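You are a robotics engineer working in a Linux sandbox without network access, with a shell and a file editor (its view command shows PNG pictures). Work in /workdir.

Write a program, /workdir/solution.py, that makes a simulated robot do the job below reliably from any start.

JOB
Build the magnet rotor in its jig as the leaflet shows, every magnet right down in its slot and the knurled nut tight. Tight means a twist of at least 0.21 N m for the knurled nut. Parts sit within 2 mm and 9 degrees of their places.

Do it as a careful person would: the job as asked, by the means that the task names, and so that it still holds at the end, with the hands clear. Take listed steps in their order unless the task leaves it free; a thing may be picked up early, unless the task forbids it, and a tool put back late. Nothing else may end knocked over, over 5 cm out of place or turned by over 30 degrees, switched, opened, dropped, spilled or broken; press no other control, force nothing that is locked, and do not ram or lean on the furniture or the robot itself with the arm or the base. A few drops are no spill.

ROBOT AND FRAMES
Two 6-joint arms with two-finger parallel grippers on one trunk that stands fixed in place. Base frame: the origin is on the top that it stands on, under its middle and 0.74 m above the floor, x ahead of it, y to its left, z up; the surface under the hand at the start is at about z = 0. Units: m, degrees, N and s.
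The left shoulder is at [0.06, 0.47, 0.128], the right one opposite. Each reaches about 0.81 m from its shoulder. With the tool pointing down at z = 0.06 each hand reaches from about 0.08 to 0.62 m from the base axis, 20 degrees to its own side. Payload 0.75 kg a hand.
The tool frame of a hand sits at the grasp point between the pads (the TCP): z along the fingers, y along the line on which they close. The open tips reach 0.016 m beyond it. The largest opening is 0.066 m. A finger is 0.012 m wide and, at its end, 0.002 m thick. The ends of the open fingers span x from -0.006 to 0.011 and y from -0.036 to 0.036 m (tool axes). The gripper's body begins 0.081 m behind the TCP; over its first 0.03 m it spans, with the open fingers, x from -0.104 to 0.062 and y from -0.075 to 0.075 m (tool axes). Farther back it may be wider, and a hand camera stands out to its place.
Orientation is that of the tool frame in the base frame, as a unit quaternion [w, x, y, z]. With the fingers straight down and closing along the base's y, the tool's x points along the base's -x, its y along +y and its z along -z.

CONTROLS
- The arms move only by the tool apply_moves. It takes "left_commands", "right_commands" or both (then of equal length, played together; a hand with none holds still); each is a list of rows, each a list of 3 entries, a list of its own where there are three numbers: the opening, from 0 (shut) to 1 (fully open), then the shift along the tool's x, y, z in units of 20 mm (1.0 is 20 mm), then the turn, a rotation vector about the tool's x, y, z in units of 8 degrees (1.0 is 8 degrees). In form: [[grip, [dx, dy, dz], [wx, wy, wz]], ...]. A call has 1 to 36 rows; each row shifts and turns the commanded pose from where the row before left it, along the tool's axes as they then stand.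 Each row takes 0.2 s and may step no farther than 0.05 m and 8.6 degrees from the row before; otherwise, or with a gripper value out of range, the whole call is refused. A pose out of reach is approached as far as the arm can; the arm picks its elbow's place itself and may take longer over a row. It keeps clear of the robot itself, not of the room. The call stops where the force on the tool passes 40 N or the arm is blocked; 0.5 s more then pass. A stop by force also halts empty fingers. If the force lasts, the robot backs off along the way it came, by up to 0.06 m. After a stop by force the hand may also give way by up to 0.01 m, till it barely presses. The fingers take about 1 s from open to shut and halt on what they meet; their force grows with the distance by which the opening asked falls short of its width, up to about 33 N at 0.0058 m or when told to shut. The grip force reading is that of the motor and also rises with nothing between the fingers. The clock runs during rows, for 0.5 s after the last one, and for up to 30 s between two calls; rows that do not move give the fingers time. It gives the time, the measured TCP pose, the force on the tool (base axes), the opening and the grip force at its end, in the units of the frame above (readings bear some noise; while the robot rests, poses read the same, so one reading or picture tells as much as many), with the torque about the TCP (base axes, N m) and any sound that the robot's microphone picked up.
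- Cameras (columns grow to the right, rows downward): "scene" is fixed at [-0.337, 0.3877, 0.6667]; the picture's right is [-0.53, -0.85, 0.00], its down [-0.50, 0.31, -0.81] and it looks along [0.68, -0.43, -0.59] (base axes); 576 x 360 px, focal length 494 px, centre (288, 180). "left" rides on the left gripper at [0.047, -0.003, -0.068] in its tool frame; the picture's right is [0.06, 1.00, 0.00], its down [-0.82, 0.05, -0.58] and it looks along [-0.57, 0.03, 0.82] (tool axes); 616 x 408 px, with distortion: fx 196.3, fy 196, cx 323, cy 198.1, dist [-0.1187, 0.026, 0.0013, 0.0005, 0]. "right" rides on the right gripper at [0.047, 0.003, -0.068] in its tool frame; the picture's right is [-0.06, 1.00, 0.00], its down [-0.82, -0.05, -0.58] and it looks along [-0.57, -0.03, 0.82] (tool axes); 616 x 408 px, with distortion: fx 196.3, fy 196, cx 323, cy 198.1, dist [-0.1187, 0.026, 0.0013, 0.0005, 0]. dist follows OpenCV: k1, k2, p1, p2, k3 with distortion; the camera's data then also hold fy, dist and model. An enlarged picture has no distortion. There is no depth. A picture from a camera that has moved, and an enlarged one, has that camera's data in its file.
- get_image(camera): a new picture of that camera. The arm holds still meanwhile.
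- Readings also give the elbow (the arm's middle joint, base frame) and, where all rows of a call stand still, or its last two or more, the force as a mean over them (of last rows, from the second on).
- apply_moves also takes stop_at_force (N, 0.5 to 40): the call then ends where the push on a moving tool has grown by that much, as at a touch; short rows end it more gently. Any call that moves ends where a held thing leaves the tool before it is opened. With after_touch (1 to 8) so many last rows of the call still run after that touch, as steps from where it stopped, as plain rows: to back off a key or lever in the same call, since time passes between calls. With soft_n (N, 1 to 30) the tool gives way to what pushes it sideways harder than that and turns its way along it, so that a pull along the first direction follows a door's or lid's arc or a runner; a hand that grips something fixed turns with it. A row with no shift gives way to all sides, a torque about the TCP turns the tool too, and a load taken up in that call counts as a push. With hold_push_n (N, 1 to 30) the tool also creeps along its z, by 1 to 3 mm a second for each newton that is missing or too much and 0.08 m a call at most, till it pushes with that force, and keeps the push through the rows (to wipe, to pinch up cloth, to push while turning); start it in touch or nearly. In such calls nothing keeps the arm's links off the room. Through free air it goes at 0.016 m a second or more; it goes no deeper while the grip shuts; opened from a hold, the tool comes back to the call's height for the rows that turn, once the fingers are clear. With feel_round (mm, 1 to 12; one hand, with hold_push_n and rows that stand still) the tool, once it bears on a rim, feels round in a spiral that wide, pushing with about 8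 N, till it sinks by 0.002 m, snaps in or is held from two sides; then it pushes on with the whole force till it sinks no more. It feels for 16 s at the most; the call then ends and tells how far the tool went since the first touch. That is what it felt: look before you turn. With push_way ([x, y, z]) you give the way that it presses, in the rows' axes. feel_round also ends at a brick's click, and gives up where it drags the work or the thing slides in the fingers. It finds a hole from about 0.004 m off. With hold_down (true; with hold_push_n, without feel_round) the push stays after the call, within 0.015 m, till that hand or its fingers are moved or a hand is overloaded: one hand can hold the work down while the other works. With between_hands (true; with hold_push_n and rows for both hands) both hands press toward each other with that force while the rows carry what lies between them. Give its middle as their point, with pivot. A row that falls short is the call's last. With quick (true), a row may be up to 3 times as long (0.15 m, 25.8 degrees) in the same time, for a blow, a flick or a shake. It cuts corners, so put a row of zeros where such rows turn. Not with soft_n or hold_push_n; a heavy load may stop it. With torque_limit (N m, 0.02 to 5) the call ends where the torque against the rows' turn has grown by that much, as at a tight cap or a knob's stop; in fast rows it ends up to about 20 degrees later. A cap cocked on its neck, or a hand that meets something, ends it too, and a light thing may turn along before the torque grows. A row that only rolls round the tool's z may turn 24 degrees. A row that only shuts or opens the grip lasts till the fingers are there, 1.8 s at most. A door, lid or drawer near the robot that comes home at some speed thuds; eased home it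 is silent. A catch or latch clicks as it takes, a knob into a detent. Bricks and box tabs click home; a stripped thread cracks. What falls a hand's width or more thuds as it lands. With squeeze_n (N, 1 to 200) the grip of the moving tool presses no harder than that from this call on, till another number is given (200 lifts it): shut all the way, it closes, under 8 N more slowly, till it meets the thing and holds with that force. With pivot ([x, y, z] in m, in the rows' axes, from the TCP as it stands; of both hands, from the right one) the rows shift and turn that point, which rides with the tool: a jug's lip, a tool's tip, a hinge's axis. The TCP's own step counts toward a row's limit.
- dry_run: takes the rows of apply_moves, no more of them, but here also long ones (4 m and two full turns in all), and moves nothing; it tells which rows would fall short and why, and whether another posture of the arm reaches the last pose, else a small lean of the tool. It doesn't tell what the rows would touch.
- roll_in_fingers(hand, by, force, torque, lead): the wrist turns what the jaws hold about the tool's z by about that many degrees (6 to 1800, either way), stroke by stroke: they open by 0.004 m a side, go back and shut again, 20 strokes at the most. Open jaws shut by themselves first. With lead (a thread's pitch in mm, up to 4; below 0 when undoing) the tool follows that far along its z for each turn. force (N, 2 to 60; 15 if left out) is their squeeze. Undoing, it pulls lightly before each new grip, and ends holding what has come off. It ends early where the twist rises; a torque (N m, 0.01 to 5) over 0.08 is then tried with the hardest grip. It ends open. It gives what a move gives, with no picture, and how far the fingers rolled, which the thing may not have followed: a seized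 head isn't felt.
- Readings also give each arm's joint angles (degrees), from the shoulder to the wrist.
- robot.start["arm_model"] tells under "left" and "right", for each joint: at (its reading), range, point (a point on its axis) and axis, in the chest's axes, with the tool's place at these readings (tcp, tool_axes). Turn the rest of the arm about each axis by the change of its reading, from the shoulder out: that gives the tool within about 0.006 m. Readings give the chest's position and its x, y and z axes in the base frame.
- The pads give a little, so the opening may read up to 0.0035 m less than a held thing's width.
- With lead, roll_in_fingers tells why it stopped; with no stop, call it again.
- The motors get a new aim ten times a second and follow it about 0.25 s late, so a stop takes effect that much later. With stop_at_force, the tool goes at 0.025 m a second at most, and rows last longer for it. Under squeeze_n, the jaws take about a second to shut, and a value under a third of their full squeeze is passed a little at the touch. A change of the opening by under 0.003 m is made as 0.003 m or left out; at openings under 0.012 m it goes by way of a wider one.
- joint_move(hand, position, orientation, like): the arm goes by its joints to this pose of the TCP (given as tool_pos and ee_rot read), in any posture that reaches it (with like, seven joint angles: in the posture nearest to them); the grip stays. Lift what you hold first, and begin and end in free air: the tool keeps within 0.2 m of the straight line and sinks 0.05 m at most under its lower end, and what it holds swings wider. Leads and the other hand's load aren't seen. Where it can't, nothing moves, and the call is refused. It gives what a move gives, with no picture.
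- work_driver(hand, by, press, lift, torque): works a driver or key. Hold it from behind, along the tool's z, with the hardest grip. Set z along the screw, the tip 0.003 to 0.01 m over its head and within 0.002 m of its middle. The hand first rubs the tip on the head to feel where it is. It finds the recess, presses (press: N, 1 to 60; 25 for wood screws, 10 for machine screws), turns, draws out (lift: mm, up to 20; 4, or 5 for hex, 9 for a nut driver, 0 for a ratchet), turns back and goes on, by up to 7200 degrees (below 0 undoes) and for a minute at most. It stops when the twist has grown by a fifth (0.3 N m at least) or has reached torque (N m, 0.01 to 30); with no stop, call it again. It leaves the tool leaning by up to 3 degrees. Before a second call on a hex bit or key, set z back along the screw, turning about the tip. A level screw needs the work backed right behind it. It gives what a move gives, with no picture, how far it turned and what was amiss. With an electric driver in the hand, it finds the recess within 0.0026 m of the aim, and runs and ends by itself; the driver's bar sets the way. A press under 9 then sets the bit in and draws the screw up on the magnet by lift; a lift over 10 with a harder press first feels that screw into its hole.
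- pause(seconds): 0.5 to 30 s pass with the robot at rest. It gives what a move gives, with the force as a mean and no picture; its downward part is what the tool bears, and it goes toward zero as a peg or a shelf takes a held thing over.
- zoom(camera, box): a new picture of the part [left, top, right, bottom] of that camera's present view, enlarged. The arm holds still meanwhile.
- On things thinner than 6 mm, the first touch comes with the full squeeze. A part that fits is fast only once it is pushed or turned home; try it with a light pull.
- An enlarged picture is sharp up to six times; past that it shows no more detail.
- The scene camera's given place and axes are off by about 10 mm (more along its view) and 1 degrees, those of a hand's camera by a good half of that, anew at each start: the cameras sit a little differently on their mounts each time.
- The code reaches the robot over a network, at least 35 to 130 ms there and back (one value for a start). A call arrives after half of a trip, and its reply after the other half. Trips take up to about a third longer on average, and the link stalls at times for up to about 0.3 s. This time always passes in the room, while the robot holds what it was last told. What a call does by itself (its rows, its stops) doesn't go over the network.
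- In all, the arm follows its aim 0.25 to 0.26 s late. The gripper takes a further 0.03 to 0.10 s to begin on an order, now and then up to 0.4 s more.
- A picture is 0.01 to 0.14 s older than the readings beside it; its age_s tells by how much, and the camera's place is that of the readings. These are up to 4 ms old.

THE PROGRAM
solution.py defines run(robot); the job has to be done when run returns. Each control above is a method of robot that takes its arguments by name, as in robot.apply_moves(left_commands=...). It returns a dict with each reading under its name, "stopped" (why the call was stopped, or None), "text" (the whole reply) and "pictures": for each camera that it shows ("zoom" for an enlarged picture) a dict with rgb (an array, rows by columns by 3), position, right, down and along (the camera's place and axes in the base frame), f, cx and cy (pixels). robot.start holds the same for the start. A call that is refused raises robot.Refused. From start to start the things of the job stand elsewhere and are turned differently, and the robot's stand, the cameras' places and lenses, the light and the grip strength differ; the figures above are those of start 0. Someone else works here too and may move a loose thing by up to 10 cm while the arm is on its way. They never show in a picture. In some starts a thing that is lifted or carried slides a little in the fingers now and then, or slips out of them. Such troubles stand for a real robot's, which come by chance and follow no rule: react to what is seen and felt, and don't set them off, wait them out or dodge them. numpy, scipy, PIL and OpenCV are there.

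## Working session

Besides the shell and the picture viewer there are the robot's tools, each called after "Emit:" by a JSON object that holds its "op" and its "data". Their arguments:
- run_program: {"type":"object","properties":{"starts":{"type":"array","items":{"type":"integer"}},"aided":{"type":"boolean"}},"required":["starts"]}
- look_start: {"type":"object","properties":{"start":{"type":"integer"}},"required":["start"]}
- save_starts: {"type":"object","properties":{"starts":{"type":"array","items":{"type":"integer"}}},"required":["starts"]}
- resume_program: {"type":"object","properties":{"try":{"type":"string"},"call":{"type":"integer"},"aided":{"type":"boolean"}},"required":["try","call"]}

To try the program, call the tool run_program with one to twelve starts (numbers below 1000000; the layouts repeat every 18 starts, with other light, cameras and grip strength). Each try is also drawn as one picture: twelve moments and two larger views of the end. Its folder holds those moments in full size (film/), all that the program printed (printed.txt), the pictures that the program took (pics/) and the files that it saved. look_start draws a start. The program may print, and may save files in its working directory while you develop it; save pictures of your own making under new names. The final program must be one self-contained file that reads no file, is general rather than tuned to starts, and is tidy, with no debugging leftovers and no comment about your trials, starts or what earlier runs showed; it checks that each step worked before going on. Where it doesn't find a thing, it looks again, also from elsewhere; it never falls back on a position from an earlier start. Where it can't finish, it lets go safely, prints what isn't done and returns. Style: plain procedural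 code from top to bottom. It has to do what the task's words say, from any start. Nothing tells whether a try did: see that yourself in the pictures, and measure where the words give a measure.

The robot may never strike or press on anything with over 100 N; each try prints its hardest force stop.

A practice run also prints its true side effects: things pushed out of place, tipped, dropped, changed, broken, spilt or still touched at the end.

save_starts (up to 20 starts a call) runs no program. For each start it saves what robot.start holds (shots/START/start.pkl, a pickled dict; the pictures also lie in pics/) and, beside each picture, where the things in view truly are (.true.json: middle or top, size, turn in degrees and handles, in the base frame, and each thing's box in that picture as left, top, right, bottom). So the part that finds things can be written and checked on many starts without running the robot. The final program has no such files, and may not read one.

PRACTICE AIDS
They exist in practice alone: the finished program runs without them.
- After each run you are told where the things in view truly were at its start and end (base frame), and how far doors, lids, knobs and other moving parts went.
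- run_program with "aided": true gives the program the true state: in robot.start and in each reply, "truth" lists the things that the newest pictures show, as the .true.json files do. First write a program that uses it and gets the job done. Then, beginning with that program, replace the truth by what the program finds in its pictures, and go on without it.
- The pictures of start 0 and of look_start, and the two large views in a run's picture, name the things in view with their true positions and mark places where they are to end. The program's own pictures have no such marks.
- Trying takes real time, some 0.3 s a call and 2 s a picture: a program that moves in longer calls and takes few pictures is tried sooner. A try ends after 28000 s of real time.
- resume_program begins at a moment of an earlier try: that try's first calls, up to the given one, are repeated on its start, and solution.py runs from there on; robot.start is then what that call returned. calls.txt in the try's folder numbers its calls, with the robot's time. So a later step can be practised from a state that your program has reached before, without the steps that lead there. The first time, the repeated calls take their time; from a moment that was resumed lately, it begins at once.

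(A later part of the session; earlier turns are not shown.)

```bash
cd /workdir/dev; cat s/f_calib.py s/g_find.py
```

```text
# ---------------------------------------------------------------- calibration

HAND = np.vstack([corners_of((-108, 72), (-75, 75), [-96]), corners_of((-134, 72), (-75, 75), (-126, -180))])
MAST = np.array([(x - 0.25 * max(z - 70, 0), 0, z) for x in range(-300, 1, 50) for z in range(0, 500, 25)])


def finger_points(opening, depths, slant=0.46):
    """Points on the fingers so far behind their tips, in the frame of these; the outer faces have the full slant."""
    return np.array([(x, side * (opening / 2 + 2 + slant * depth), -depth)
                     for depth in depths for x in (-5 - 0.37 * depth, 0, 5 + 0.22 * depth) for side in (-1, 1)])


def hand_points(opening):
    """Points on the ends of the fingers (24 of them) and on the hand's body."""
    return np.vstack([finger_points(opening, (0, 8, 16, 28)), HAND, HAND * [1, 0, 1], HAND * [1, 0.5, 1]])


def leaning(towards, by):
    """The turn that leans the hand by so many degrees, its back going towards a heading."""
    return rz(towards) @ ry(by) @ rz(-towards)


def forwardmost(T):
    """How far ahead the foot of a backward leaning board must be to clear the hand."""
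    corners = apply(T, HAND)
    return (corners[:, 0] - 0.45 * corners[:, 2]).max()


def gap(T, points):
    """How far some points keep from the body of a hand whose fingertips are at T."""
    points = apply(inv(T), points)
    return norm(points - np.clip(points, [-134, -75, -220], [72, 75, -70]), axis=1).min()


def off_body(arm, T):
    """How far the hand keeps from the arm's own foot and from the mast and what lies behind it."""
    foot = apply(inv(T), [*apply(arm["chest"], arm["points"][0])[:2], 15])
    return min(gap(T, MAST), norm(foot - np.clip(foot, [-17, -50, -240], [13, 50, -30])) - 105)


def facing(arm, point, turn, distance):
    """The pose with this turn from which the camera sees a point clear of the fingers."""
    return at(*point) @ turn @ at(*-(arm["mount"][:3, 3] + distance * unit([-0.2, 0, 1])))


def lookouts(arm, point, distances, leans, lowest):
    """The poses within reach, with their joint readings, from which the camera sees a point."""
    found = []
    for lean in leans:
        for towards in range(0, 360, 60 if lean else 360):
            for yaw in range(0, 360, 45):
                for distance in distances:
                    T = facing(arm, point, leaning(towards, lean) @ rz(yaw) @ DOWN, distance)
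                    T = at(z=max(0, lowest - T[2, 3])) @ T
                    eye = apply(T, arm["mount"][:3, 3])
                    if (forwardmost(T) < STATE["jig"][0, 3] + 40 and off_body(arm, T) > 70
                            and not hidden((point + 35 * unit(eye - point))[None], eye, STATE["built"])[0]):
                        found.append((T, joints_for(arm, T)))
    return [(T, q) for T, q in found if q is not None]


def find_jig(arm):
    """The jig's pose, looked for from several places; None if it isn't seen."""
    for x, y in ((240, 75), (200, 0), (200, 170), (300, 120)):
        if not swing(arm, facing(arm, [x, y, 0], rz(-90) @ DOWN, 290), still=2):
            continue
        view = look(arm, [x, y, 0], 130)
        T, _ = snap(view, JIG, [at(x, y) @ rz(yaw) for yaw in range(0, 180, 5)], 130, level=True)
        view = look_at(arm, JIG, measure_jig(view, T, 25)[0], 15)
        T, share = max((measure_jig(view, T @ rz(yaw), 30) for yaw in (0, 180)), key=lambda found: found[1])
        DEBUG(view, JIG, T, share)
        if share > 0.55:
            return at(*T[:2, 3]) @ rz(heading(T))
    return None


def measure_jig(view, T, reach):
    poses = [near @ rz(yaw) for near in at_depths(view, T, np.arange(-0.12, 0.12, 0.025)) for yaw in (-6, -3, 0, 3, 6)]
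    return fit([view], JIG, snap(view, JIG, poses, reach)[0], [20] * 6, reaches=(12, 10, 8, 5, 3, 2, 2))


def measure_fingers(arm, views):
    """The fingertips' pose in the camera's frame; the lightest of several pictures sets them off best."""
    view = dict(views[0], camera=np.eye(4), covers=[], image=np.max([v["image"] for v in views], axis=0))
    shape, expected = finger_shape(arm["width"]), inv(arm["read_mount"]) @ at(*TIP)
    poses = [T @ rz(yaw) for T in at_depths(view, expected, np.arange(-0.15, 0.15, 0.008)) for yaw in (-1, 0, 1)]
    T, _ = snap(view, shape, poses, 18, shrink=2)
    return fit([view], shape, T, [1, 1, 1, 10, 10, 10], reaches=(8, 6, 4, 3, 2, 2))


def misfit(T, spread):
    return np.r_[np.degrees(rotvec(T)), T[:3, 3]] / spread


def adjust(arm, jig, sights, fingers=None):
    """Solve for the joint offsets, the camera's mount and the jig's pose in the arm's own frame; gives the mean miss."""
    marks = np.vstack([ring(21, 28, 6)[:, :3], corners_of((-55, 55), (-40, 40), [6.3])])

    def misses(x):
        offsets, mount, place = np.r_[0, x[:5]], arm["read_mount"] @ twist(x[5:11]), jig @ twist(x[11:])
        terms = []
        for q, seen in sights:
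            due, shown = apply(inv(forward(arm, q + offsets)[0] @ mount) @ place, marks), apply(seen, marks)
            terms.append((due - shown * due[:, 2:] / shown[:, 2:])[:, :2].ravel() / 0.4)
        if fingers is not None:
            terms.append(misfit(at(*-TIP) @ mount @ fingers, [0.5, 1.5, 0.05, 0.05, 0.05, 0.05]))
        return np.concatenate(terms + [np.degrees(x[:5]) / [0.5, 0.7, 3, 2, 3], np.degrees(x[5:8]), x[8:11] / 6,
                                       np.degrees(x[11:14]) / [0.2, 0.2, 10], x[14:] / [30, 30, 8]])
    x = least_squares(misses, np.zeros(17), method="lm", ftol=1e-4).x
    arm["offsets"], arm["mount"] = np.r_[0, x[:5]], at(*-TIP) @ arm["read_mount"] @ twist(x[5:11])
    arm["base"] = jig @ inv(jig @ twist(x[11:]))
    return 0.4 * np.sqrt(np.mean(misses(x)[:20 * len(sights)] ** 2))


def calibrate(arm, jig):
    """Look at the jig from many sides and correct the arm's readings by it."""
    sights, finger_views, visited = [], [], []
    weights = np.array([4, 3, 3, 1.5, 1.5, 0.6])
    for count in (1, 2, 8):
        options, chosen = lookouts(arm, middle_of(JIG, jig), (190, 260), (0, 20, 35), 125), []
        while len(chosen) < count:
            chosen.append(max(options, key=lambda option: min(
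                [norm((option[1] - q) * weights) for q in visited], default=-norm(option[1] - arm["q"]))))
            visited.append(chosen[-1][1])
        while chosen:
            T, q = chosen.pop(int(np.argmin([abs(q - arm["q"]).max() for _, q in chosen])))
            if not swing(arm, tip_pose(arm, q) if joints_for(arm, T) is None else T, still=2):
                continue
            view = look_at(arm, JIG, jig, 5 if sights else 25)
            seen, share = measure_jig(view, jig, 50)
            DEBUG(view, JIG, seen, share)
            if share > 0.55:
                sights.append((view["q"], inv(view["camera"]) @ seen))
                adjust(arm, jig, sights)
            if len(chosen) % 3 == 0:
                finger_views.append(zoom(arm, [200, 100, 450, 266]))
    fingers, share = measure_fingers(arm, finger_views)
    DEBUG(dict(finger_views[0], camera=np.eye(4), covers=[]), finger_shape(arm["width"]), fingers, share)
    miss = adjust(arm, jig, sights, fingers if share > 0.5 else None)
    say("calibrated", len(sights), "%.2f %.2f" % (share, miss))
    return len(sights) > 5 and share > 0.5 and miss < 0.7


def anchor(jig):
    """Shift the common frame so that both shoulders stand where the robot tells; gives the jig's pose in it."""
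    told = np.array([apply(arm["chest"], arm["points"][0]) for arm in ARMS.values()])
    found = np.array([apply(arm["base"], point) for arm, point in zip(ARMS.values(), told)])
    turn = turn_onto((found[0] - found[1]) * [1, 1, 0], (told[0] - told[1]) * [1, 1, 0])
    shift = at(*(told.mean(0) - apply(turn, found.mean(0)))[:2]) @ turn
    for arm in ARMS.values():
        arm["base"] = shift @ arm["base"]
    return shift @ jig


# ---------------------------------------------------------------- finding the parts

CARRY = 135
FLOOR = corners_of(range(-150, 600, 3), range(-500, 700, 3), [0])
PARK = {"left": at(170, 390, 200) @ rz(-90) @ DOWN, "right": at(170, -390, 200) @ rz(90) @ DOWN}


def rise(arm, height=CARRY):
    """Lift the hand straight up, drawing it in where it would run out of reach."""
    here = tip_pose(arm)
    inward = unit((apply(arm["chest"], arm["points"][0]) - here[:3, 3]) * [1, 1, 0])
    if here[2, 3] < height - 5:
        any(move(arm, at(*inward * by) @ at(z=height - here[2, 3]) @ here, still=0) for by in (0, 15, 40))
    if arm["halted"] and tip_pose(arm)[2, 3] > CARRY - 30:
        joint_move(arm, arm["command"])


def travel(arm, T):
    """Go to T over all that stands on the table."""
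    rise(arm)
    if not swing(arm, at(z=max(0, CARRY - T[2, 3])) @ T, still=1 + (T[2, 3] >= CARRY)):
        return False
    return T[2, 3] >= CARRY or move(arm, T, still=2)


def park(arm):
    if norm(tip_pose(arm)[:3, 3] - PARK[arm["hand"]][:3, 3]) > 40:
        travel(arm, PARK[arm["hand"]])


def other(arm):
    return ARMS["left" if arm["hand"] == "right" else "right"]


def make_way(arm, point):
    """Park the other arm unless it keeps well to its own side of a point."""
    aside = apply(tip_pose(other(arm)), hand_points(66))[:, 1] - point[1]
    if (aside * (1 if arm["hand"] == "right" else -1)).min() < 190:
        park(other(arm))


def visit(arm, point, distance, leans):
    """Go to the nearest lookout on a point, with the first of these leans that is in reach."""
    for lean in leans:
        options = lookouts(arm, point, [distance], [lean], CARRY)
        if options:
            return travel(arm, min(options, key=lambda option: abs(option[1] - arm["q"]).max()
                                   + max(0, abs(option[1][5]) - 2))[0])
    return False


def shown(view, colour, points):
    """The colour map's values at those points that are in sight, and which these are."""
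    seen = np.flatnonzero(in_sight(view, points))
    x, y = np.int32(pixels_of(view, points[seen]) / 3).T
    return colour_map(view, colour, 3)[y, x], seen


def mark_bare(views):
    """Note where these pictures show the bare table and where they show something else."""
    bare = np.zeros(len(FLOOR), bool)
    for view in views:
        values, seen = shown(view, "table", FLOOR)
        bare[seen] |= values > 0
        STATE["bare"][seen] = bare[seen]


def survey():
    """Picture the whole work area from above with both hand cameras, from other places each time."""
    views, aside = [], (0, -40, 40)[STATE["surveys"] % 3]
    for hand, rows in (("right", (-260, -100)), ("left", (60, 220, 380, 520))):
        arm = ARMS[hand]
        park(other(arm))
        rise(arm)
        set_grip(arm, 66)
        for i, y in enumerate(rows):
            for x in (90, 250, 410)[::(-1) ** i]:
                point = [x + aside / 2, y + aside, 0]
                if norm((point - apply(arm["chest"], arm["points"][0]))[:2]) > 120:
                    if visit(arm, point, 320, (0, 15, 30, 45)):
                        views.append(look(arm, point, 130))
                        DEBUG(views[-1], None, None, tag="survey")
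    STATE.update(views=views, surveys=STATE["surveys"] + 1, taken=[])
    mark_bare(views)


def free_room(without=None, radius=0):
    """A function of points: how far each is from the nearest place where the table isn't bare."""
    bare = STATE["bare"] if without is None else STATE["bare"] | (norm((FLOOR - without)[:, :2], axis=1) < radius)
    bare = cv2.medianBlur(np.uint8(bare).reshape(250, 400), 3)
    room = 3 * cv2.distanceTransform(bare, cv2.DIST_L2, 3)
    return lambda points: room[tuple(np.clip(np.int32((points - FLOOR[0])[:, :2] / 3 + 0.5), 0, [249, 399]).T)]


def views_round(place, radius, distance=220, slope=42, count=2):
    """Pictures of a place from several sides."""
    arm, views = ARMS["left" if place[1] > -20 else "right"], []
    park(other(arm))
    options = lookouts(arm, place, [distance], (15, 30, 45), CARRY)

    def cost(option):
        sight = apply(option[0], arm["mount"][:3, 3]) - place
        alike = sum(max(0, 1.5 * slope - angle_between(sight, view["camera"][:3, 3] - place)) for view in views)
        return abs(angle_between(sight, [0, 0, 1]) - slope) + alike + 6 * abs(option[1] - arm["q"]).max()
    while options and len(views) < count:
        if travel(arm, options.pop(int(np.argmin([cost(option) for option in options])))[0]):
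            views.append(look(arm, place, radius))
    return views


def tilt_of(T):
    return angle_between(T[:3, 2], [0, 0, 1])


def leans(T):
    return 5 < tilt_of(T) < 175


def bottom_of(shape, T):
    return apply(T, shape["corners"])[:, 2].min()


def about_middle(shape, T, turn):
    return at(*middle_of(shape, T)) @ turn @ at(*-middle_of(shape, T)) @ T


def rest_poses(shape, fallen, step):
    """The ways in which a part may lie, with its middle over the origin."""
    poses, period = [], max(shape["period"], 1)
    for tilt in shape["tilts"] + shape["fallen"] * fallen:
        for yaw in range(0, 360 if tilt % 180 else period, step):
            for spin in range(0, period, max(45, 2 * step)) if tilt and "width" in shape else [0]:
                T = rz(yaw) @ rx(tilt) @ rz(spin) @ at(z=-shape["height"] / 2)
                poses.append(at(z=shape["raised"] * (not fallen) - bottom_of(shape, T)) @ T)
    return poses


def best_rest(views, shape, place, fallen, reach, step, shrink):
    """The pose round a place that the pictures agree on best, and its score."""
    across = np.arange(-reach, reach + 1, 1.5)
    shifts = corners_of(across, across, np.arange(-3, 22 if fallen else 4, 1.5))
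    found = [search(views, shape, [at(*place[:2]) @ rest], shifts, shrink, 1) for rest in rest_poses(shape, fallen, step)]
    return sorted(found, key=lambda one: 0.02 * leans(one[0]) - one[1])


def candidates(views, shape, fallen):
    """Where some pictures show things like this part, the likeliest first."""
    poses, spacing, hits = rest_poses(shape, fallen, 2 * shape["step"]), 3 * shape["reach"], []
    grid = corners_of(range(-40, 600, spacing), range(-420, 680, spacing), [middle_of(shape, poses[0])[2]])
    for view in views:
        busy = cv2.dilate(cv2.blur(colour_map(view, shape["colour"], 3), (3, 3)), np.ones((spacing // 2,) * 2)) > 0.2
        near = grid[in_sight(view, grid)]
        for place, (x, y) in zip(near, np.int32(pixels_of(view, near) / 3)):
            if busy[y, x]:
                hits.append(snap(view, shape, [at(*place[:2]) @ rest for rest in poses], 0.55 * spacing, True))
    places, found = [], []
    for T, _ in sorted(hits, key=lambda hit: -hit[1]):
        place = middle_of(shape, T)
        seeing = [view for view in views if in_sight(view, apply(T, shape["corners"])).mean() > 0.7]
        if seeing and is_loose(shape, T) and len(places) < 20 and all(norm((place - p)[:2]) > 12 for p in places):
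            places.append(place)
            T, score = best_rest(seeing, shape, place, fallen, shape["reach"], shape["step"], 3)[0]
            found.append((T, score * len(seeing) / (len(seeing) + 0.2)))
    found = sorted((one for one in found if is_loose(shape, one[0])), key=lambda one: -one[1])
    say("candidates", shape["name"], *["%.2f(%d,%d,%d t%d)" % (s, *middle_of(shape, T), tilt_of(T)) for T, s in found[:5]])
    return found


def is_loose(shape, T):
    """Whether a pose lies within the work area and clear of the mast and of what is built."""
    place = middle_of(shape, T)
    floor = STATE["bare"][norm((FLOOR - place)[:, :2], axis=1) < 75]
    return (place[0] > -30 and norm(place[:2]) > 62 and floor.sum() > 100
            and not hidden(place[None], place + [0, 0, 0.1], STATE["built"])[0]
            and all(norm(place - middle_of(WIDE, slot)) > 9 for slot in STATE["waiting"]))


def identify(views, shape, place, fallen, reach):
    """Fit a part round a place to close pictures; gives its pose, its score and the share of edges that match."""
    found, nudges = [], corners_of(*[np.arange(-3, 3.1, 1.0)] * 3)
    starts = [T for T, _ in best_rest(views, shape, place, fallen, reach, 2 * shape["step"] // 3, 5)[:3]]
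    for T in starts + [starts[0] @ slip for slip in shape["slips"]]:
        for size in (10, 5):
            poses = [T] + [T @ rz(spin) for spin in range(0, shape["period"] * (shape["colour"] == "grey"), 2 * size)]
            if leans(T):
                poses += [about_middle(shape, T, twist(np.r_[np.radians(turn), 0, 0, 0]))
                          for turn in corners_of(*[(-size, 0, size)] * 3)]
            else:
                poses += [T @ rz(spin) for spin in (-size, -size / 2, size / 2, size) if shape["period"]]
            T, score = search(views, shape, poses, nudges, 3, 1)
        found.append((score - 0.02 * leans(T), T))
    score, T = max(found, key=lambda one: one[0])
    views = [dict(view, camera=T @ inv(snap(view, shape, [T], 2, shrink=2)[0]) @ view["camera"]) for view in views]
    if shape is SHAFT and not leans(T):
        T = max((T @ rz(spin) for spin in range(0, 180, 5)),
                key=lambda P: sum(snap(view, SHOULDER, [P], 1.5, shrink=1)[1] for view in views))
    tilt = 6 if leans(T) else 0.03
    T, share = fit(views, shape, T, [tilt, tilt, 6, 1, 1, 1], frame=at(*middle_of(shape, T)), reaches=(5, 3, 2, 2))
    for view in views:
        DEBUG(view, shape, T, share)
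    return T, score, share


def measure(view, shape, T, reach):
    """Fit a part that rests near T to one picture; gives its pose and the share of its edges that match."""
    spins = (-6, -3, 0, 3, 6) if shape["period"] and not leans(T) else [0]
    spread = [0.03, 0.03, 1 if leans(T) else 10, 20, 20, 0.05 if shape is SHAFT or "width" in shape else 2]
    if "width" in shape and not leans(T) and T[2, 3] > 2:
        view = dict(view, covers=view["covers"] + moved(T, [solid(drum(150, -20, 10.8))]))
        shape = dict(shape, body=[shape["corners"].clip([-99, -99, 11])])
    T = snap(view, shape, [T @ rz(spin) for spin in spins], reach, True)[0]
    T, share = fit([view], shape, T, spread, frame=at(*middle_of(shape, T)))
    DEBUG(view, shape, T, share)
    return T, share


def confirm(shape, place, fallen):
    """Look closely at a likely place; gives the pose of what is most like the part and its score over a sure one."""
    for _ in range(2):
        views = views_round(place, shape["radius"] + shape["reach"] + 5)
        if not views:
            return None, 0
        T, score, share = identify(views, shape, place, fallen, shape["reach"] + 3)
        say("confirm", shape["name"], middle_of(shape, T), "tilt %.0f score %.2f share %.2f" % (tilt_of(T), score, share))
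        if norm((middle_of(shape, T) - place)[:2]) < 14 or score < 0.7 * shape["sure"]:
            break
        place = middle_of(shape, T)
    if "width" in shape and identify(views, WIDE if shape is NARROW else NARROW, middle_of(shape, T), fallen, 6)[1] > score:
        return None, 0
    for level in (0, shape["raised"]):
        T = at(z=(level - bottom_of(shape, T)) * (abs(level - bottom_of(shape, T)) < 3.5)) @ T
    return T, score / shape["sure"] * is_loose(shape, T)


def locate(shape, near=None):
    """Find a loose part: where it was last seen and round there, else in the survey, else in new surveys."""
    best = None, 0.8
    for attempt in range(0 if near is not None else 1, 5):
        fallen = near is not None or attempt > 2
        if attempt == 0:
            places = [middle_of(shape, near)]
        else:
            if attempt > 1:
                survey()
            views = STATE["views"] if attempt > 1 or near is None else views_round(near[:3, 3], 150, 300, 22, 3)
            mark_bare(views[:0] if views is STATE["views"] else views)
            places = [middle_of(shape, T) for T, score in candidates(views, shape, fallen) if score > 0.4 * shape["sure"]]
            places = [place for place in places if views is not STATE["views"]
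                      or all(norm((place - taken)[:2]) > 20 for taken in STATE["taken"])][:attempt + 1]
        for place in places:
            T, sureness = confirm(shape, place, fallen)
            if sureness > 1:
                return T
            best = max(best, (T, sureness), key=lambda one: one[1])
    if best[0] is None:
        raise Unfinished("the " + shape["name"] + " wasn't found")
    return best[0]
```

```bash
cd /workdir/dev; cat s/h_handle.py; cat main.py; cat mk.sh
```

```text
# ---------------------------------------------------------------- planning grips

def opening_for(width):
    return min(66, max(34, width + 14))


def off_rotor(P, opening):
    """How far the hand keeps from what stands on the jig, on its way in to P and straight up from there."""
    hand = np.vstack([finger_points(opening, range(0, 96, 12), slant) for slant in (0.1, 0.46)]
                     + [corners_of((30, 60), (-20, 20), [-73]), corners_of(range(-108, 73, 20), range(-75, 76, 25), [-96])])
    points = np.vstack([apply(T, hand) for T in (P, P @ at(z=-22), P @ at(z=-45), at(z=20) @ P, at(z=45) @ P)])
    out, height = norm((points - STATE["jig"][:3, 3])[:, :2], axis=1), points[:, 2]
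    tiers = [(29, 74), (14, 92)] if len(STATE["built"]) > 2 else [(21, 28)]
    return min(np.maximum(out - radius, height - top).min() for radius, top in tiers)


def strain(arm, P, opening, room):
    """How awkward it is to work with the fingertips at P, having come from above; inf where it can't be done."""
    points = apply(P, hand_points(opening))
    if points[24:, 2].min() < 5 or off_body(arm, P) < 30:
        return np.inf
    cost = (angle_between(P[:3, 2], [0, 0, -1]) / 30) ** 2 + max(0, 70 - off_body(arm, P)) / 5
    cost += max(0, forwardmost(P) - max(P[0, 3] + 20, STATE["jig"][0, 3] + 70)) / 5
    cost += 2 * (np.clip(1 - room(points) / 8, 0, 1) * np.clip(1 - points[:, 2] / 45, 0, 1))[:24].sum()
    cost += 12 * (np.clip(1 - room(points) / 15, 0, 1) * np.clip((45 - points[:, 2]) / 15, 0, 1))[24:].sum()
    if 30 < norm((P - STATE["jig"])[:2, 3]) < 190:
        cost += max(0, 10 - off_rotor(P, opening)) ** 2 / 2
    for T in (P, at(z=max(25, CARRY - P[2, 3])) @ P):
        q = joints_for(arm, T)
        if q is None:
            return np.inf
        cost += max(0, abs(np.degrees(q[2]) - 97) - 47) / 10 + 5 * max(0, abs(q[5]) - 2.6) + 3 * max(0, q[4] - 2)
    back = P @ at(z=-55)
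    if P[2, 2] > -0.99 and any(joints_for(arm, at(z=lift) @ back, q) is None for lift in (0, max(0, CARRY - back[2, 3]))):
        return np.inf
    return cost


def grips_on(shape, T):
    """The grips that a part offers where it lies: its pose, the fingertips' pose in its frame, the width, a cost."""
    found, floor = [], min(3, bottom_of(shape, T))
    for T in [T] + [T @ at(z=shape["height"]) @ rx(180)] * (shape["two_ended"] and tilt_of(T) > 60):
        for yaw, width, cost in shape["grips"]:
            for tilt in range(-180, 180, 5):
                P = T @ at(z=shape["grip_height"]) @ rz(yaw) @ ry(tilt) @ DOWN @ at(z=3)
                lift = max(0, floor + 1 - apply(P, corners_of((-5, 5), (-width / 2, width / 2), [0]))[:, 2].min())
                if P[2, 2] < -0.5 and abs(P[2, 1]) < 0.5 and lift < 4.5:
                    found.append((T, inv(T) @ at(z=lift) @ P, width, cost + 40 * P[2, 1] ** 2))
    return found


def plan(shape, T, hands, goals_for):
    """The easiest way to take a part and bring it to one of the goals that goals_for lists for a grip."""
    room, starts, ends, best = free_room(middle_of(shape, T), shape["corners"][:, 0].max() + 8), [], {}, (np.inf,)
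    for rank, arm in enumerate(ARMS[hand] for hand in hands):
        for T, G, width, cost in grips_on(shape, T):
            goals = [(goal, extra) for goal, extra in goals_for(G) if (goal @ G)[2, 2] < -0.5]
            if goals:
                cost += 2 * rank + 4 * sum(turn_size(T @ G, P) < 25 for P in STATE["failed grips"])
                starts.append((cost + strain(arm, T @ G, opening_for(width), room), arm, T, G, width, goals))
    for cost, arm, T, G, width, goals in sorted(starts, key=lambda start: start[0]):
        for goal, extra in goals:
            if cost + extra < best[0]:
                key = arm["hand"], *np.round(goal @ G, 2).flat
                if key not in ends:
                    ends[key] = strain(arm, goal @ G, width + 10, room)
                best = min(best, (cost + extra + ends[key], arm, T, G, width, goal), key=lambda option: option[0])
    return best


def turning_place(hand):
    """A bare spot, turned so that the hand can lean far to both sides there."""
    room, spots = free_room(), corners_of(range(60, 400, 30), range(-80, 520, 30), [0])
    best = np.inf, None
    for spot in spots[np.argsort(-room(spots))[:(room(spots) > 35).sum()]]:
        for yaw in range(0, 360, 30):
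            cost = max(0, 70 - room(spot[None])[0]) / 5
            for lean in (-50, 40, 0):
                if cost < best[0]:
                    cost += strain(ARMS[hand], at(*spot) @ rz(yaw) @ at(z=10) @ ry(lean) @ DOWN, 44, room)
            best = min(best, (cost, at(*spot) @ rz(yaw)), key=lambda option: option[0])
    if best[1] is None:
        raise Unfinished("there is no room to turn a part over")
    say("turning place", best[0], six(best[1]))
    return best[1]


def rests_at(shape, place, G):
    """How a part in the grip G can be set down at a turning place; upright is best."""
    spin = np.degrees(np.arctan2(-G[0, 1], G[1, 1]))
    rests = [(ry(tilt) @ rz(-spin) @ at(z=-shape["height"] / 2), abs(tilt) / 3)
             for tilt in ((0,) if shape is PLATE else (0, 90, -90, 180) if shape is NUT else (0, 90, -90))]
    return [(place @ at(z=-bottom_of(shape, T)) @ T, cost) for T, cost in rests]


# ---------------------------------------------------------------- taking and setting down

def take(arm, shape, T, G, width):
    """Take a part from where it lies; gives its pose in the fingertips' frame."""
    STATE["last seen"] = T
    make_way(arm, T[:3, 3])
    rise(arm)
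    set_grip(arm, opening_for(width))
    back, far = -(T @ G)[:3, 2], 75 if shape is SHAFT else 45
    if not travel(arm, at(*far * back) @ T @ G):
        STATE["failed grips"].append(T @ G)
        raise Mishap("the hand didn't get to the " + shape["name"])
    for reach, stages in ((12 if "width" in shape else 22, [far - 22]), (3, [15, 6, 0])):
        seen, share = measure(look_at(arm, shape, T, reach + 3), shape, T, reach)
        if share < 0.4:
            raise Mishap("the " + shape["name"] + " isn't where it was")
        T = STATE["last seen"] = seen
        free = approach(arm, T @ G, stages, back)
        if not free:
            break
    if free and norm((tip_pose(arm) - T @ G)[:3, 3]) > 2.5:
        free = approach(arm, T @ G, [15, 6, 0], back)
    miss = (inv(T @ G) @ tip_pose(arm))[:3, 3]
    if not free or norm(miss) > 4:
        STATE["failed grips"].append(T @ G)
        move(arm, at(*far * back) @ T @ G, step=8)
        raise Mishap("the fingers didn't get round the " + shape["name"])
    set_grip(arm, 0)
    send(arm, [arm["command"]] * 2)
    say("shut", miss, "w %.1f" % arm["width"])
    if not max(width / 2, width - 4.6) < arm["width"] < width + shape["leeway"]:
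        STATE["failed grips"].append(T @ G)
        raise Mishap("the fingers missed the " + shape["name"])
    H = at(-miss[0], 0, -miss[2]) @ inv(G)
    arm["held"], arm["load"], arm["part"] = width, 0.5 * (shape is CORE), (shape, H)
    STATE["taken"].append(middle_of(shape, T))
    STATE["bare"] |= norm((FLOOR - middle_of(shape, T))[:, :2], axis=1) < shape["radius"] * (middle_of(shape, T)[2] < 17)
    move(arm, at(z=25) @ tip_pose(arm), step=5, still=0)
    return H


def in_hand(arm, shape, H, views):
    """Measure how a part sits in the fingers, where it may have slid or swivelled."""
    tip = tip_pose(arm)
    sight = unit((middle_of(shape, H) - arm["mount"][:3, 3]) * [1, 0, 1])
    ways = np.array([sight, np.cross(sight, [0, 1, 0]), [0, 1, 0]])
    found = []
    for depth, swivel, across, doubt in ((2, 3, 3, 0), (10, 12, 8, 0.05 / len(views))):
        poses = [tip @ at(*by * sight) @ ry(angle) @ H
                 for by in range(-depth, depth + 1, 2) for angle in range(-swivel, swivel + 1, 3)]
        shifts = corners_of([-0.7, 0, 0.7], np.arange(-across, across, 0.3), [-0.4, 0, 0.4]) @ ways @ tip[:3, :3].T
        T, score = search(views, shape, poses, shifts)
        found.append((score - doubt, T))
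    trace("%.2f/%.2f" % (found[0][0], found[1][0]))
    T = max(found, key=lambda one: one[0])[1]
    T, share = fit(views, shape, T, shape["play"] + [3, 0.5, 3], frame=tip, reaches=(7, 5, 3, 2, 2))
    for view in views:
        DEBUG(view, shape, T, share, "_held")
    say("in hand", shape["name"], "%.2f" % share, six(inv(tip) @ T @ inv(H)))
    return inv(tip) @ T if share > 0.35 else H


def let_go(arm, by, back=25):
    """Open by so much and draw the fingers away along their own direction."""
    width, arm["held"], arm["load"] = arm["held"] or arm["width"], 0, 0
    set_grip(arm, width + by)
    move(arm, tip_pose(arm) @ at(z=-back), step=5, still=0)


def lower(arm, T, heights):
    """Go down over T through these heights; False as soon as something holds the hand up."""
    for height in heights:
        move(arm, at(z=height) @ T, step=3)
        trace("%.0f:%.1f,%.1f,%.1f" % (height, *(tip_pose(arm) - at(z=height) @ T)[:3, 3]))
        if tip_pose(arm)[2, 3] - T[2, 3] - max(height, 0) > 4:
            return False
    return True


def set_down(arm, shape, H, goal):
    """Stand a held part on the table."""
    make_way(arm, goal[:3, 3])
    if not travel(arm, at(z=35) @ goal @ inv(H)):
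        raise Mishap("the hand didn't get to the bare spot")
    H = in_hand(arm, shape, H, [look_at(arm, shape, tip_pose(arm) @ H, 9)])
    approach(arm, goal @ inv(H), (18, 7))
    lower(arm, goal @ inv(H), (2, -1.5, -4))
    STATE["last seen"] = goal
    let_go(arm, 14, 55 if shape is SHAFT else 30)


def goals_in_grip(shape, G, goals):
    """The goals on the jig with a cost for a grip that the camera sees end on; none if the grip doesn't serve."""
    if G[2, 2] > -0.6 or shape is SHAFT and abs(G[1, 1]) < 0.99:
        return []
    return [(goal, max(0, np.degrees(np.arctan2(G[2, 0], -G[2, 2])) - shape["most_tilt"]) / 3) for goal in goals]


def fetch(shape, T, hands, goals):
    """Take a part so that it can go to one of the goals, setting it down and turning it first if need be."""
    for _ in range(5):
        cost, *choice = plan(shape, T, hands, lambda G: goals_in_grip(shape, G, goals))
        direct = cost < 40 and (shape["two_ended"] or tilt_of(T) < 60)
        if not direct:
            place = turning_place(hands[0])
            cost, *choice = plan(shape, T, ARMS, lambda G: rests_at(shape, place, G))
        if not choice:
            raise Unfinished("the " + shape["name"] + " lies out of reach")
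        arm, T, G, width, goal = choice
        say("plan", shape["name"], arm["hand"], direct, "cost %.1f w %.1f" % (cost, width), six(T @ G @ DOWN), six(goal @ G @ DOWN))
        H = take(arm, shape, T, G, width)
        if direct:
            return arm, H, goal
        set_down(arm, shape, H, goal)
        T = locate(shape, goal)
    raise Unfinished("the " + shape["name"] + " couldn't be turned upright")

import traceback
RESUME=None
def run(robot):
    t0=time.process_time()
    if RESUME: resume(robot,RESUME[0]);first=RESUME[1]
    else: set_up(Proxy(robot));first=0
    try:
        for i,(name,step,arguments) in list(enumerate(STEPS))[first:]:
            say('=====',name,'cpu %.0f'%(time.process_time()-t0));STATE["failed grips"]=[]
            step(*arguments);checkpoint('s%d'%i)
        withdraw()
        say('ALL DONE')
    except SystemExit:pass
    except Exception:
        print(traceback.format_exc());withdraw()
    pickle.dump(LOG,open('log.pkl','wb'))
    builtins.print(*open('out.txt').read().strip().split('\n')[-2:],sep='\n')
#!/bin/bash
cd /workdir/dev; cat s/*.py dbg.py $1 > /workdir/solution.py; python -m py_compile /workdir/solution.py
```

```bash
cd /workdir/dev; cat s/i_steps.py; cat dbg.py; cat x2.py
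```

```text
# ---------------------------------------------------------------- stacking the parts on the jig

TRIALS = (0, 0, 1.5, -1.5, 0, 3, -3, 0)


def hover(arm, T, height):
    """Bring the fingertips so high over T."""
    if arm["halted"] or norm((tip_pose(arm) - at(z=height) @ T)[:3, 3]) > 12:
        if not travel(arm, at(z=height) @ T):
            raise Mishap("the hand didn't get to the jig")


def watch_post(arm, P):
    """A pose from which a hand's camera sees the jig from the side, clear of the other hand on its way down to P."""
    point, side, posts = apply(STATE["jig"], [0, 0, 105]), 1 if arm["hand"] == "left" else -1, []
    for distance, lean in ((300, 65), (320, 55), (360, 60)):
        for towards in side * np.arange(140, 59, -10):
            T = facing(arm, point, leaning(towards, lean) @ rz(towards) @ DOWN, distance)
            clear = min(min(gap(T, apply(over, hand_points(34))), gap(over, apply(T, hand_points(66))))
                        for over in (P, at(z=45) @ P, at(z=90) @ P))
            if clear > 12 and off_body(arm, T) > 50 and joints_for(arm, T) is not None:
                there = norm((tip_pose(arm) - T)[:3, 3]) < 10
                posts.append((min(clear, 25) + abs(towards) / 2 + 20 * there, T))
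    if not posts:
        raise Mishap("the " + arm["hand"] + " hand can't get a view of the jig")
    return max(posts, key=lambda post: post[0])[1]


def hover_watched(arm, T, height):
    """Hover over T with the other hand looking on."""
    post = watch_post(other(arm), T)
    if norm((tip_pose(other(arm)) - post)[:3, 3]) > 10:
        say("post", six(post))
        make_way(arm, T[:3, 3])
        hover(arm, T, height)
        travel(other(arm), post)
    hover(arm, T, height)


def socket_in(view, socket):
    """The pose of the jig or of the core as one picture shows it."""
    view = dict(view, covers=view["covers"] + moved(STATE["jig"] @ at(z=8), SHAFT["solids"]))
    T = snap(view, socket, [STATE[socket["name"]] @ rz(yaw) for yaw in range(-6, 7, 2)], 8)[0]
    T, share = fit([view], socket, T, [0.3, 0.3, 5, 2, 2, 2], reaches=(7, 5, 3, 2, 2))
    DEBUG(view, socket, T, share)
    trace("socket %.2f %.1f,%.1f,%.1f,%.1f" % (share, *six(inv(STATE[socket["name"]]) @ T)[2:]))
    if share < 0.35:
        raise Mishap("the " + socket["name"] + " isn't to be seen")
    return T


def sight(arm, shape, H, socket):
    """Measure a held part and what it goes into with both hand cameras; gives the grip and the pose of the latter."""
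    own, top = look_at(arm, shape, tip_pose(arm) @ H, 9), apply(STATE[socket["name"]], [0, 0, 68])
    across = with_fingers(look(other(arm), top, 66), arm)
    T = socket_in(look_at(arm, socket, STATE[socket["name"]], 2), socket)
    across["camera"] = T @ inv(socket_in(across, socket)) @ across["camera"]
    return in_hand(arm, shape, H, [own, across]), T


def feel_round(arm):
    """Press the held part lightly on the rim that holds it up and let the robot feel round for the hole."""
    send(arm, [arm["command"]] * 10, hold_push_n=6, feel_round=3, push_way=(-tip_pose(arm)[2, :3]).tolist())
    halt(*ARMS.values())


def insert(arm, T, entry, end, enough, feels=3):
    """One try at lowering the fingertips from the height entry over T to end; backs off unless they get low enough."""
    for tolerance in (0.5, 0.6, 0.7, 0.8):
        approach(arm, T, (entry + 14, entry + 8, entry + 3))
        trace("aim %.1f,%.1f" % tuple((tip_pose(arm) - T)[:2, 3]))
        if norm((tip_pose(arm) - T)[:2, 3]) < tolerance:
            break
    lower(arm, T, np.r_[np.arange(entry - 2, end + 2, -5.5), end])
    heights = [np.inf, tip_pose(arm)[2, 3] - T[2, 3]]
    for _ in range(feels):
        if enough < heights[-1] < heights[-2] - 3 and norm((tip_pose(arm) - T)[:2, 3]) < 4:
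            feel_round(arm)
            heights.append(tip_pose(arm)[2, 3] - T[2, 3])
            say("felt", (tip_pose(arm) - T)[:3, 3])
    if heights[-1] <= enough and norm((tip_pose(arm) - T)[:2, 3]) < 3:
        say("peck ok")
        return True
    say("peck BLOCKED")
    move(arm, at(z=entry + 25) @ T, step=4, still=2)
    return False


def stack_on(arm, shape, H, goal, entry):
    """Put the held shaft into the jig, or another held part over the shaft."""
    make_way(arm, goal[:3, 3])
    for trial in TRIALS:
        if shape is SHAFT:
            hover_watched(arm, goal @ inv(H), entry + 20)
            H, jig = sight(arm, shape, H, JIG)
            done = insert(arm, jig @ inv(STATE["jig"]) @ goal @ inv(H) @ at(-trial / 2), entry, -1.5, 12, 0)
        else:
            hover(arm, goal @ inv(H), entry + 25)
            H = in_hand(arm, shape, H, [look_at(arm, shape, tip_pose(arm) @ H, 9)])
            done = insert(arm, goal @ rz(trial) @ inv(H), entry, -0.8, 2.8)
        if done:
            return let_go(arm, 16)
    raise Mishap("the " + shape["name"] + " didn't go on")


def on_jig(shape, seat):
    """A part's pose if it is on the jig, at whatever height it hangs there."""
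    views = views_round(middle_of(shape, seat) + [0, 0, 10], shape["radius"] + 22)
    if not views:
        raise Unfinished("no hand can get a view of the jig")
    for view in views:
        view["covers"] += STATE["built"]
    poses = [seat @ rz(yaw) for yaw in range(0, max(shape["period"], 1), 6)]
    T, score = search(views, shape, poses, corners_of((-1, 0, 1), (-1, 0, 1), np.arange(-1, 58, 0.5)), slack=1)
    trace("z %.1f" % (T - seat)[2, 3])
    T, share = fit(views, shape, T, [3, 3, 5, 2, 2, 1], reaches=(5, 3, 2, 2))
    for view in views:
        DEBUG(view, shape, T, share, "_onjig")
    say("on jig", shape["name"], "score %.2f share %.2f" % (score, share), six(inv(seat) @ T))
    return T if score > shape["seated"] else None


def clear_hands():
    """Set down whatever is held and lift both hands clear."""
    for arm in ARMS.values():
        if arm["held"]:
            shape, H = arm["part"]
            try:
                set_down(arm, shape, H, rests_at(shape, turning_place(arm["hand"]), inv(H))[0][0])
            except Mishap as mishap:
                print("While setting down:", mishap)
        if not arm["held"]:
            set_grip(arm, arm["width"] + 12)
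        arm["halted"], arm["lead"] = True, FRICTION.copy()
        rise(arm)


def stack(shape, height, entry):
    """Fetch a part and seat it at this height on the jig."""
    seat = STATE["jig"] @ at(z=height)
    goals = [seat @ rz(yaw) for yaw in range(0, 360, shape["period"] or 15)]
    T = locate(shape)
    for _ in range(6):
        try:
            arm, H, goal = fetch(shape, T, ["left", "right"], goals)
            stack_on(arm, shape, H, goal, entry)
        except Mishap as mishap:
            print("Trying again:", mishap)
            clear_hands()
        T = on_jig(shape, seat)
        if T is not None and T[2, 3] - height < 1.5 + 2 * (shape is not PLATE):
            return STATE["built"].extend(moved(seat, shape["solids"]))
        if T is None:
            T = locate(shape, STATE["last seen"])
    raise Unfinished("the " + shape["name"] + " isn't in its place")


# ---------------------------------------------------------------- the magnets

def shades(view, points):
    """How light the points in sight are, in blue, which reflections of brass lack."""
    x, y = np.int32(np.round(pixels_of(view, points[in_sight(view, points)]))).T
    return np.float32(view["rgb"][y, x, 2])


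def slot_state(shape, slot):
    """Whether a slot is filled, and whether something dark stands out over the core's face round it."""
    inside, beside = [], []
    for arm in ARMS.values():
        view = look_at(arm, CORE, STATE["core"] @ at(z=15), 8)
        view["covers"] += moved(STATE["jig"] @ at(z=8), SHAFT["solids"])
        core = socket_in(view, CORE)
        face = np.median(shades(view, apply(core, ring(27, 30)[:, :3])))
        inside.extend(shades(view, apply(core @ slot, corners_of((-4, -2, 0, 2, 4), (-0.7, 0.7), [30]))) / face)
        around = shades(view, apply(core @ slot, rectangle(0, 0, shape["width"] + 3, 8, 30, 8)[:, :3])) / face
        beside.append((around < 0.6).sum())
    say("slot %.2f" % np.median(inside), *beside)
    return np.median(inside) > 0.28, min(beside) > 1 or max(beside) > 5


def put_magnet(arm, shape, H, slot):
    """Put the held magnet into a slot, given in the core's frame; True if it is then seen right down in it."""
    for trial in TRIALS:
        hover_watched(arm, STATE["core"] @ slot @ inv(H), 85)
        H, core = sight(arm, shape, H, CORE)
        T, beside_shaft = core @ slot @ rz(trial) @ inv(H), shape is WIDE and arm["held"] < 6
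        end = (81 if beside_shaft else 75) - T[2, 3]
        if insert(arm, T, 30, end, end + 2.8):
            break
    else:
        raise Mishap("the " + shape["name"] + " didn't go into its slot")
    let_go(arm, 4, 15)
    STATE["last seen"] = STATE["jig"]
    hover(arm, T, 85)
    filled, proud = slot_state(shape, slot)
    if proud:
        set_grip(arm, 0)
        top = pose(T[:3, :3], apply(core @ slot, [0, 0, 31.5]))
        approach(arm, top, (40, 30))
        lower(arm, top, np.arange(24, -2, -5))
        hover(arm, T, 85)
        filled, proud = slot_state(shape, slot)
    return filled and not proud


def fill_slot(shape, slot, in_tray):
    """Fetch a magnet from its place in the tray, or from wherever it has got to, and put it into a slot."""
    T, goals = in_tray, [STATE["core"] @ slot @ rz(yaw) for yaw in (0, 180)]
    for _ in range(6):
        try:
            arm, H, goal = fetch(shape, T, ["right", "left"], goals)
            if put_magnet(arm, shape, H, inv(STATE["core"]) @ goal):
                return
        except Mishap as mishap:
            print("Trying again:", mishap)
            clear_hands()
        shares = [measure(view, shape, in_tray, 5)[1] for view in views_round(middle_of(shape, in_tray), 30)]
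        T = in_tray if min(shares, default=0) > 0.5 else locate(shape, STATE["last seen"])
    raise Unfinished("a " + shape["name"] + " isn't in its slot")


def fill_slots(shape, radius):
    """Put four magnets into the slots at this radius."""
    if not STATE["waiting"]:
        tray, STATE["core"] = locate(TRAY), STATE["jig"] @ at(z=39.5)
        STATE["waiting"] = [tray @ T for _, T in TRAY_SLOTS]
    for yaw in (0, 90, 180, 270):
        fill_slot(shape, rz(yaw) @ at(radius) @ rz(90), STATE["waiting"].pop(0))
        checkpoint("m%d_%d" % (radius, yaw))


# ---------------------------------------------------------------- the nut

def grip_nut(arm, height, roll):
    """Grip the nut on the shaft from straight above, with the wrist at this roll."""
    tips = [STATE["jig"] @ at(z=height + 5.5) @ rz(yaw) @ DOWN @ at(1) for yaw in range(0, 360, 5)]
    options = [(T, joints_for(arm, T)) for T in tips]
    T = min((option for option in options if option[1] is not None), key=lambda option: abs(option[1][5] - roll))[0]
    for attempt in range(4):
        if attempt or norm((tip_pose(arm) - T)[:3, 3]) > 15:
            travel(arm, at(z=25) @ T)
            approach(arm, T, (12, 5))
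        else:
            swing(arm, at(z=2) @ T)
        approach(arm, T, [0])
        miss = (tip_pose(arm) - T)[:3, 3]
        if norm(miss) < 4 + attempt:
            set_grip(arm, 0)
            say("nut grip", miss, (tip_pose(arm) - T)[:3, 3], "q5 %.0f w %.1f" % (np.degrees(arm["q"][5]), arm["width"]))
            if 26 < arm["width"] < 32:
                return
            set_grip(arm, 42)
        say("nut grip MISSED", miss)
    raise Unfinished("the fingers didn't get round the nut")


def turn_nut(arm, by, step, **options):
    """Turn the gripped nut clockwise about its axis, following the thread; False if it stopped early."""
    axis, count = arm["command"] @ at(2.5), int(np.ceil(by / step))
    angles = by * np.arange(1, count + 1) / count
    return send(arm, [at(z=-angle / 240) @ axis @ rz(angle) @ at(-2.5) for angle in angles], **options)


def bear_on_nut(arm):
    """Turn slowly on against the nut's resistance, in which the fingers slip; gives the twist that they bear."""
    twists = []
    while len(twists) < 6 and (not twists or arm["width"] > 27.7):
        turn_nut(arm, 12, 1.5)
        twists.append(STATE["reply"]["left_moment"][2])
    say("twists", twists, arm["width"])
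    return np.median(twists)


def screw_nut():
    """Run the nut down in long strokes, then draw it tight in slow ones."""
    arm, height, twists = ARMS["left"], 83, []
    del STATE["built"][-len(NUT["solids"]):]
    park(other(arm))
    set_grip(arm, 42)
    for _ in range(22):
        grip_nut(arm, height, 2.6)
        first = arm["q"][5]
        free = not twists and turn_nut(arm, 230, 8, torque_limit=0.13) and STATE["reply"]["left_moment"][2] < 0.13
        height = max(73.5, height - np.degrees(first - arm["q"][5]) / 240)
        say("turned %.0f height %.1f" % (np.degrees(first - arm["q"][5]), height), free, STATE["reply"]["left_moment"])
        if not free:
            twists.append(bear_on_nut(arm))
            twists = twists if twists[-1] > 0.125 else []
        set_grip(arm, 42)
        if len(twists) == 5 or sum(twist > 0.27 for twist in twists) == 2:
            break
    rise(arm)
    T = on_jig(NUT, STATE["jig"] @ at(z=73.5))
    if len(twists) < 2 or T is None or abs(T[2, 3] - 73.5) > 2.5:
        raise Unfinished("the nut isn't down and tight")


# ---------------------------------------------------------------- the job

def prepare():
    """Find the jig, calibrate both arms on it and survey the table."""
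    for hand in ("right", "left"):
        joint_move(ARMS[hand], PARK[hand])
    STATE["jig"] = find_jig(ARMS["left"])
    if STATE["jig"] is None:
        raise Unfinished("the jig wasn't found")
    for arm in ARMS.values():
        if not any(calibrate(arm, STATE["jig"]) for _ in range(3)):
            raise Unfinished("the " + arm["hand"] + " arm couldn't be calibrated")
        park(arm)
    STATE["jig"] = anchor(STATE["jig"])
    STATE["built"] += moved(STATE["jig"], JIG["solids"] + [solid(corners_of((-57, 57), (-42, 42), (-9, 8)))])
    survey()


STEPS = [("finding the jig", prepare, ()),
         ("the shaft", stack, (SHAFT, 8, 20)),
         ("the lower plate", stack, (PLATE, 35.5, 56.5)),
         ("the core", stack, (CORE, 39.5, 52.5)),
         ("the wide magnets", fill_slots, (WIDE, 14)),
         ("the narrow magnets", fill_slots, (NARROW, 22.5)),
         ("the upper plate", stack, (PLATE, 69.5, 22.5)),
         ("the nut", stack, (NUT, 83, 9)),
         ("tightening the nut", screw_nut, ())]


def withdraw():
    """Leave nothing in the hands and take them well clear of the work."""
    try:
        clear_hands()
        for arm in ARMS.values():
            park(arm)
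    except (Mishap, Unfinished, STATE["robot"].Refused) as trouble:
        print("The hands may not be clear:", trouble)


def run(robot):
    set_up(robot)
    for count, (_, step, arguments) in enumerate(STEPS):
        STATE["failed grips"] = []
        try:
            step(*arguments)
        except (Mishap, Unfinished, robot.Refused) as trouble:
            withdraw()
            return print(f"Stopped: {trouble}. Not done: {', '.join(name for name, _, _ in STEPS[count:])}.")
    withdraw()
    print("The rotor is built and the nut is tight.")
import pickle
def draw(view,shape,T,gamma=.7,col=(255,0,0),im=None):
    if im is None: im=np.ascontiguousarray((255*(view['rgb']/255)**gamma).astype(np.uint8))
    uv,_=project(view,T,seen_edges(view,shape,T))
    for u in uv:
        if abs(u).max()<3000: cv2.circle(im,(int(u[0]*16),int(u[1]*16)),14,col,-1,cv2.LINE_AA,4)
    return im
np.set_printoptions(linewidth=200,suppress=True,formatter={'float':'{:6.2f}'.format})
def six(T): return np.r_[np.degrees(rotvec(T)),T[:3,3]]
import os,time,sys,builtins
_OUT=[]
def print(*a,**k):
    if 'robot' not in STATE or not hasattr(STATE['robot'],'n'):return builtins.print(*a,**k)
    with open('out.txt','a') as f:builtins.print(*a,file=f)
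LOG=[]
def slimr(r):return {k:({c:{a:b for a,b in p.items() if a!='rgb'} for c,p in v.items()} if k=='pictures' else v) for k,v in r.items() if k not in('text','truth')}
class Proxy:
    def __init__(s,r,n=0): LOG.append((n,'start',{},slimr(r.start)));s.r=r;s.n=n;s.start=r.start;s.Refused=r.Refused;s.truth=r.start.get('truth')
    def __getattr__(s,k):
        f=getattr(s.r,k)
        def g(**kw):
            s.n+=1;r=f(**kw)
            if r.get('truth'):s.truth=r['truth']
            LOG.append((s.n,k,kw,slimr(r)))
            if r.get('stopped'):print('  [call %d %s stopped: %s]'%(s.n,k,r['stopped']))
            return r
        return g
_N=[0]
def DEBUG(view,shape,T,share=None,tag=''):
    if not hasattr(STATE.get('robot'),'n'):return
    os.makedirs('d',exist_ok=True);_N[0]+=1
    im=draw(view,shape,T) if shape else np.array(view['rgb'],order='C')
    name='%03d_c%d_%s%s'%(_N[0],STATE['robot'].n,shape.get('name','fingers').replace(' ','') if shape else '',tag)
    cv2.putText(im,name+(' %.2f'%share if share is not None else ''),(4,16),0,.55,(255,255,0),1,cv2.LINE_AA)
    cv2.imwrite('d/'+name+'.jpg',im[...,::-1],[1,88])
def checkpoint(name):
    st={k:v for k,v in STATE.items() if k not in('robot','views')};st['slots']=[(s['name'],T) for s,T in TRAY_SLOTS];st['reply']={k:v for k,v in st['reply'].items() if k!='pictures'}
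    if 'views' in STATE:
        f=os.path.abspath('views%d.pkl'%STATE['surveys']);st['viewfile']=STATE.get('viewfile') if STATE.get('viewfile','').endswith('views%d.pkl'%STATE['surveys']) else f
        if st['viewfile']==f and not os.path.exists(f):pickle.dump([{k:x for k,x in v.items() if k in('rgb','f','middle','camera','covers','fingers','q')} for v in STATE['views']],open(f,'wb'))
    pickle.dump((st,{h:{k:v for k,v in a.items() if k!='part'} for h,a in ARMS.items()},STATE['robot'].n),open('ck_%s.pkl'%name,'wb'));print('CHECKPOINT',name,'call',STATE['robot'].n,'t',STATE['reply']['time'])
def resume(robot,path):
    st,arms,n=pickle.load(open(path,'rb'));STATE.update(st);ARMS.update(arms);STATE['robot']=Proxy(robot,n)
    if 'slots' in st:TRAY_SLOTS[:]=[({'wide magnet':WIDE,'narrow magnet':NARROW}[k],T) for k,T in st['slots']]
    if 'viewfile' in st:STATE['views']=[dict(v,image=cv2.GaussianBlur(16*np.sqrt(np.float32(v['rgb'])+4),(0,0),.8)) for v in pickle.load(open(st['viewfile'],'rb'))]
def truth(name):
    return [t for t in STATE['robot'].truth if name in t['name']]
_T=[]
def trace(x):_T.append(x)
def say(*a):
    if _T:print('    ',*_T);_T.clear()
    print('[%d %.0fs]'%(STATE['robot'].n,STATE['reply']['time']),*a)
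STEPS=STEPS[:2]
```

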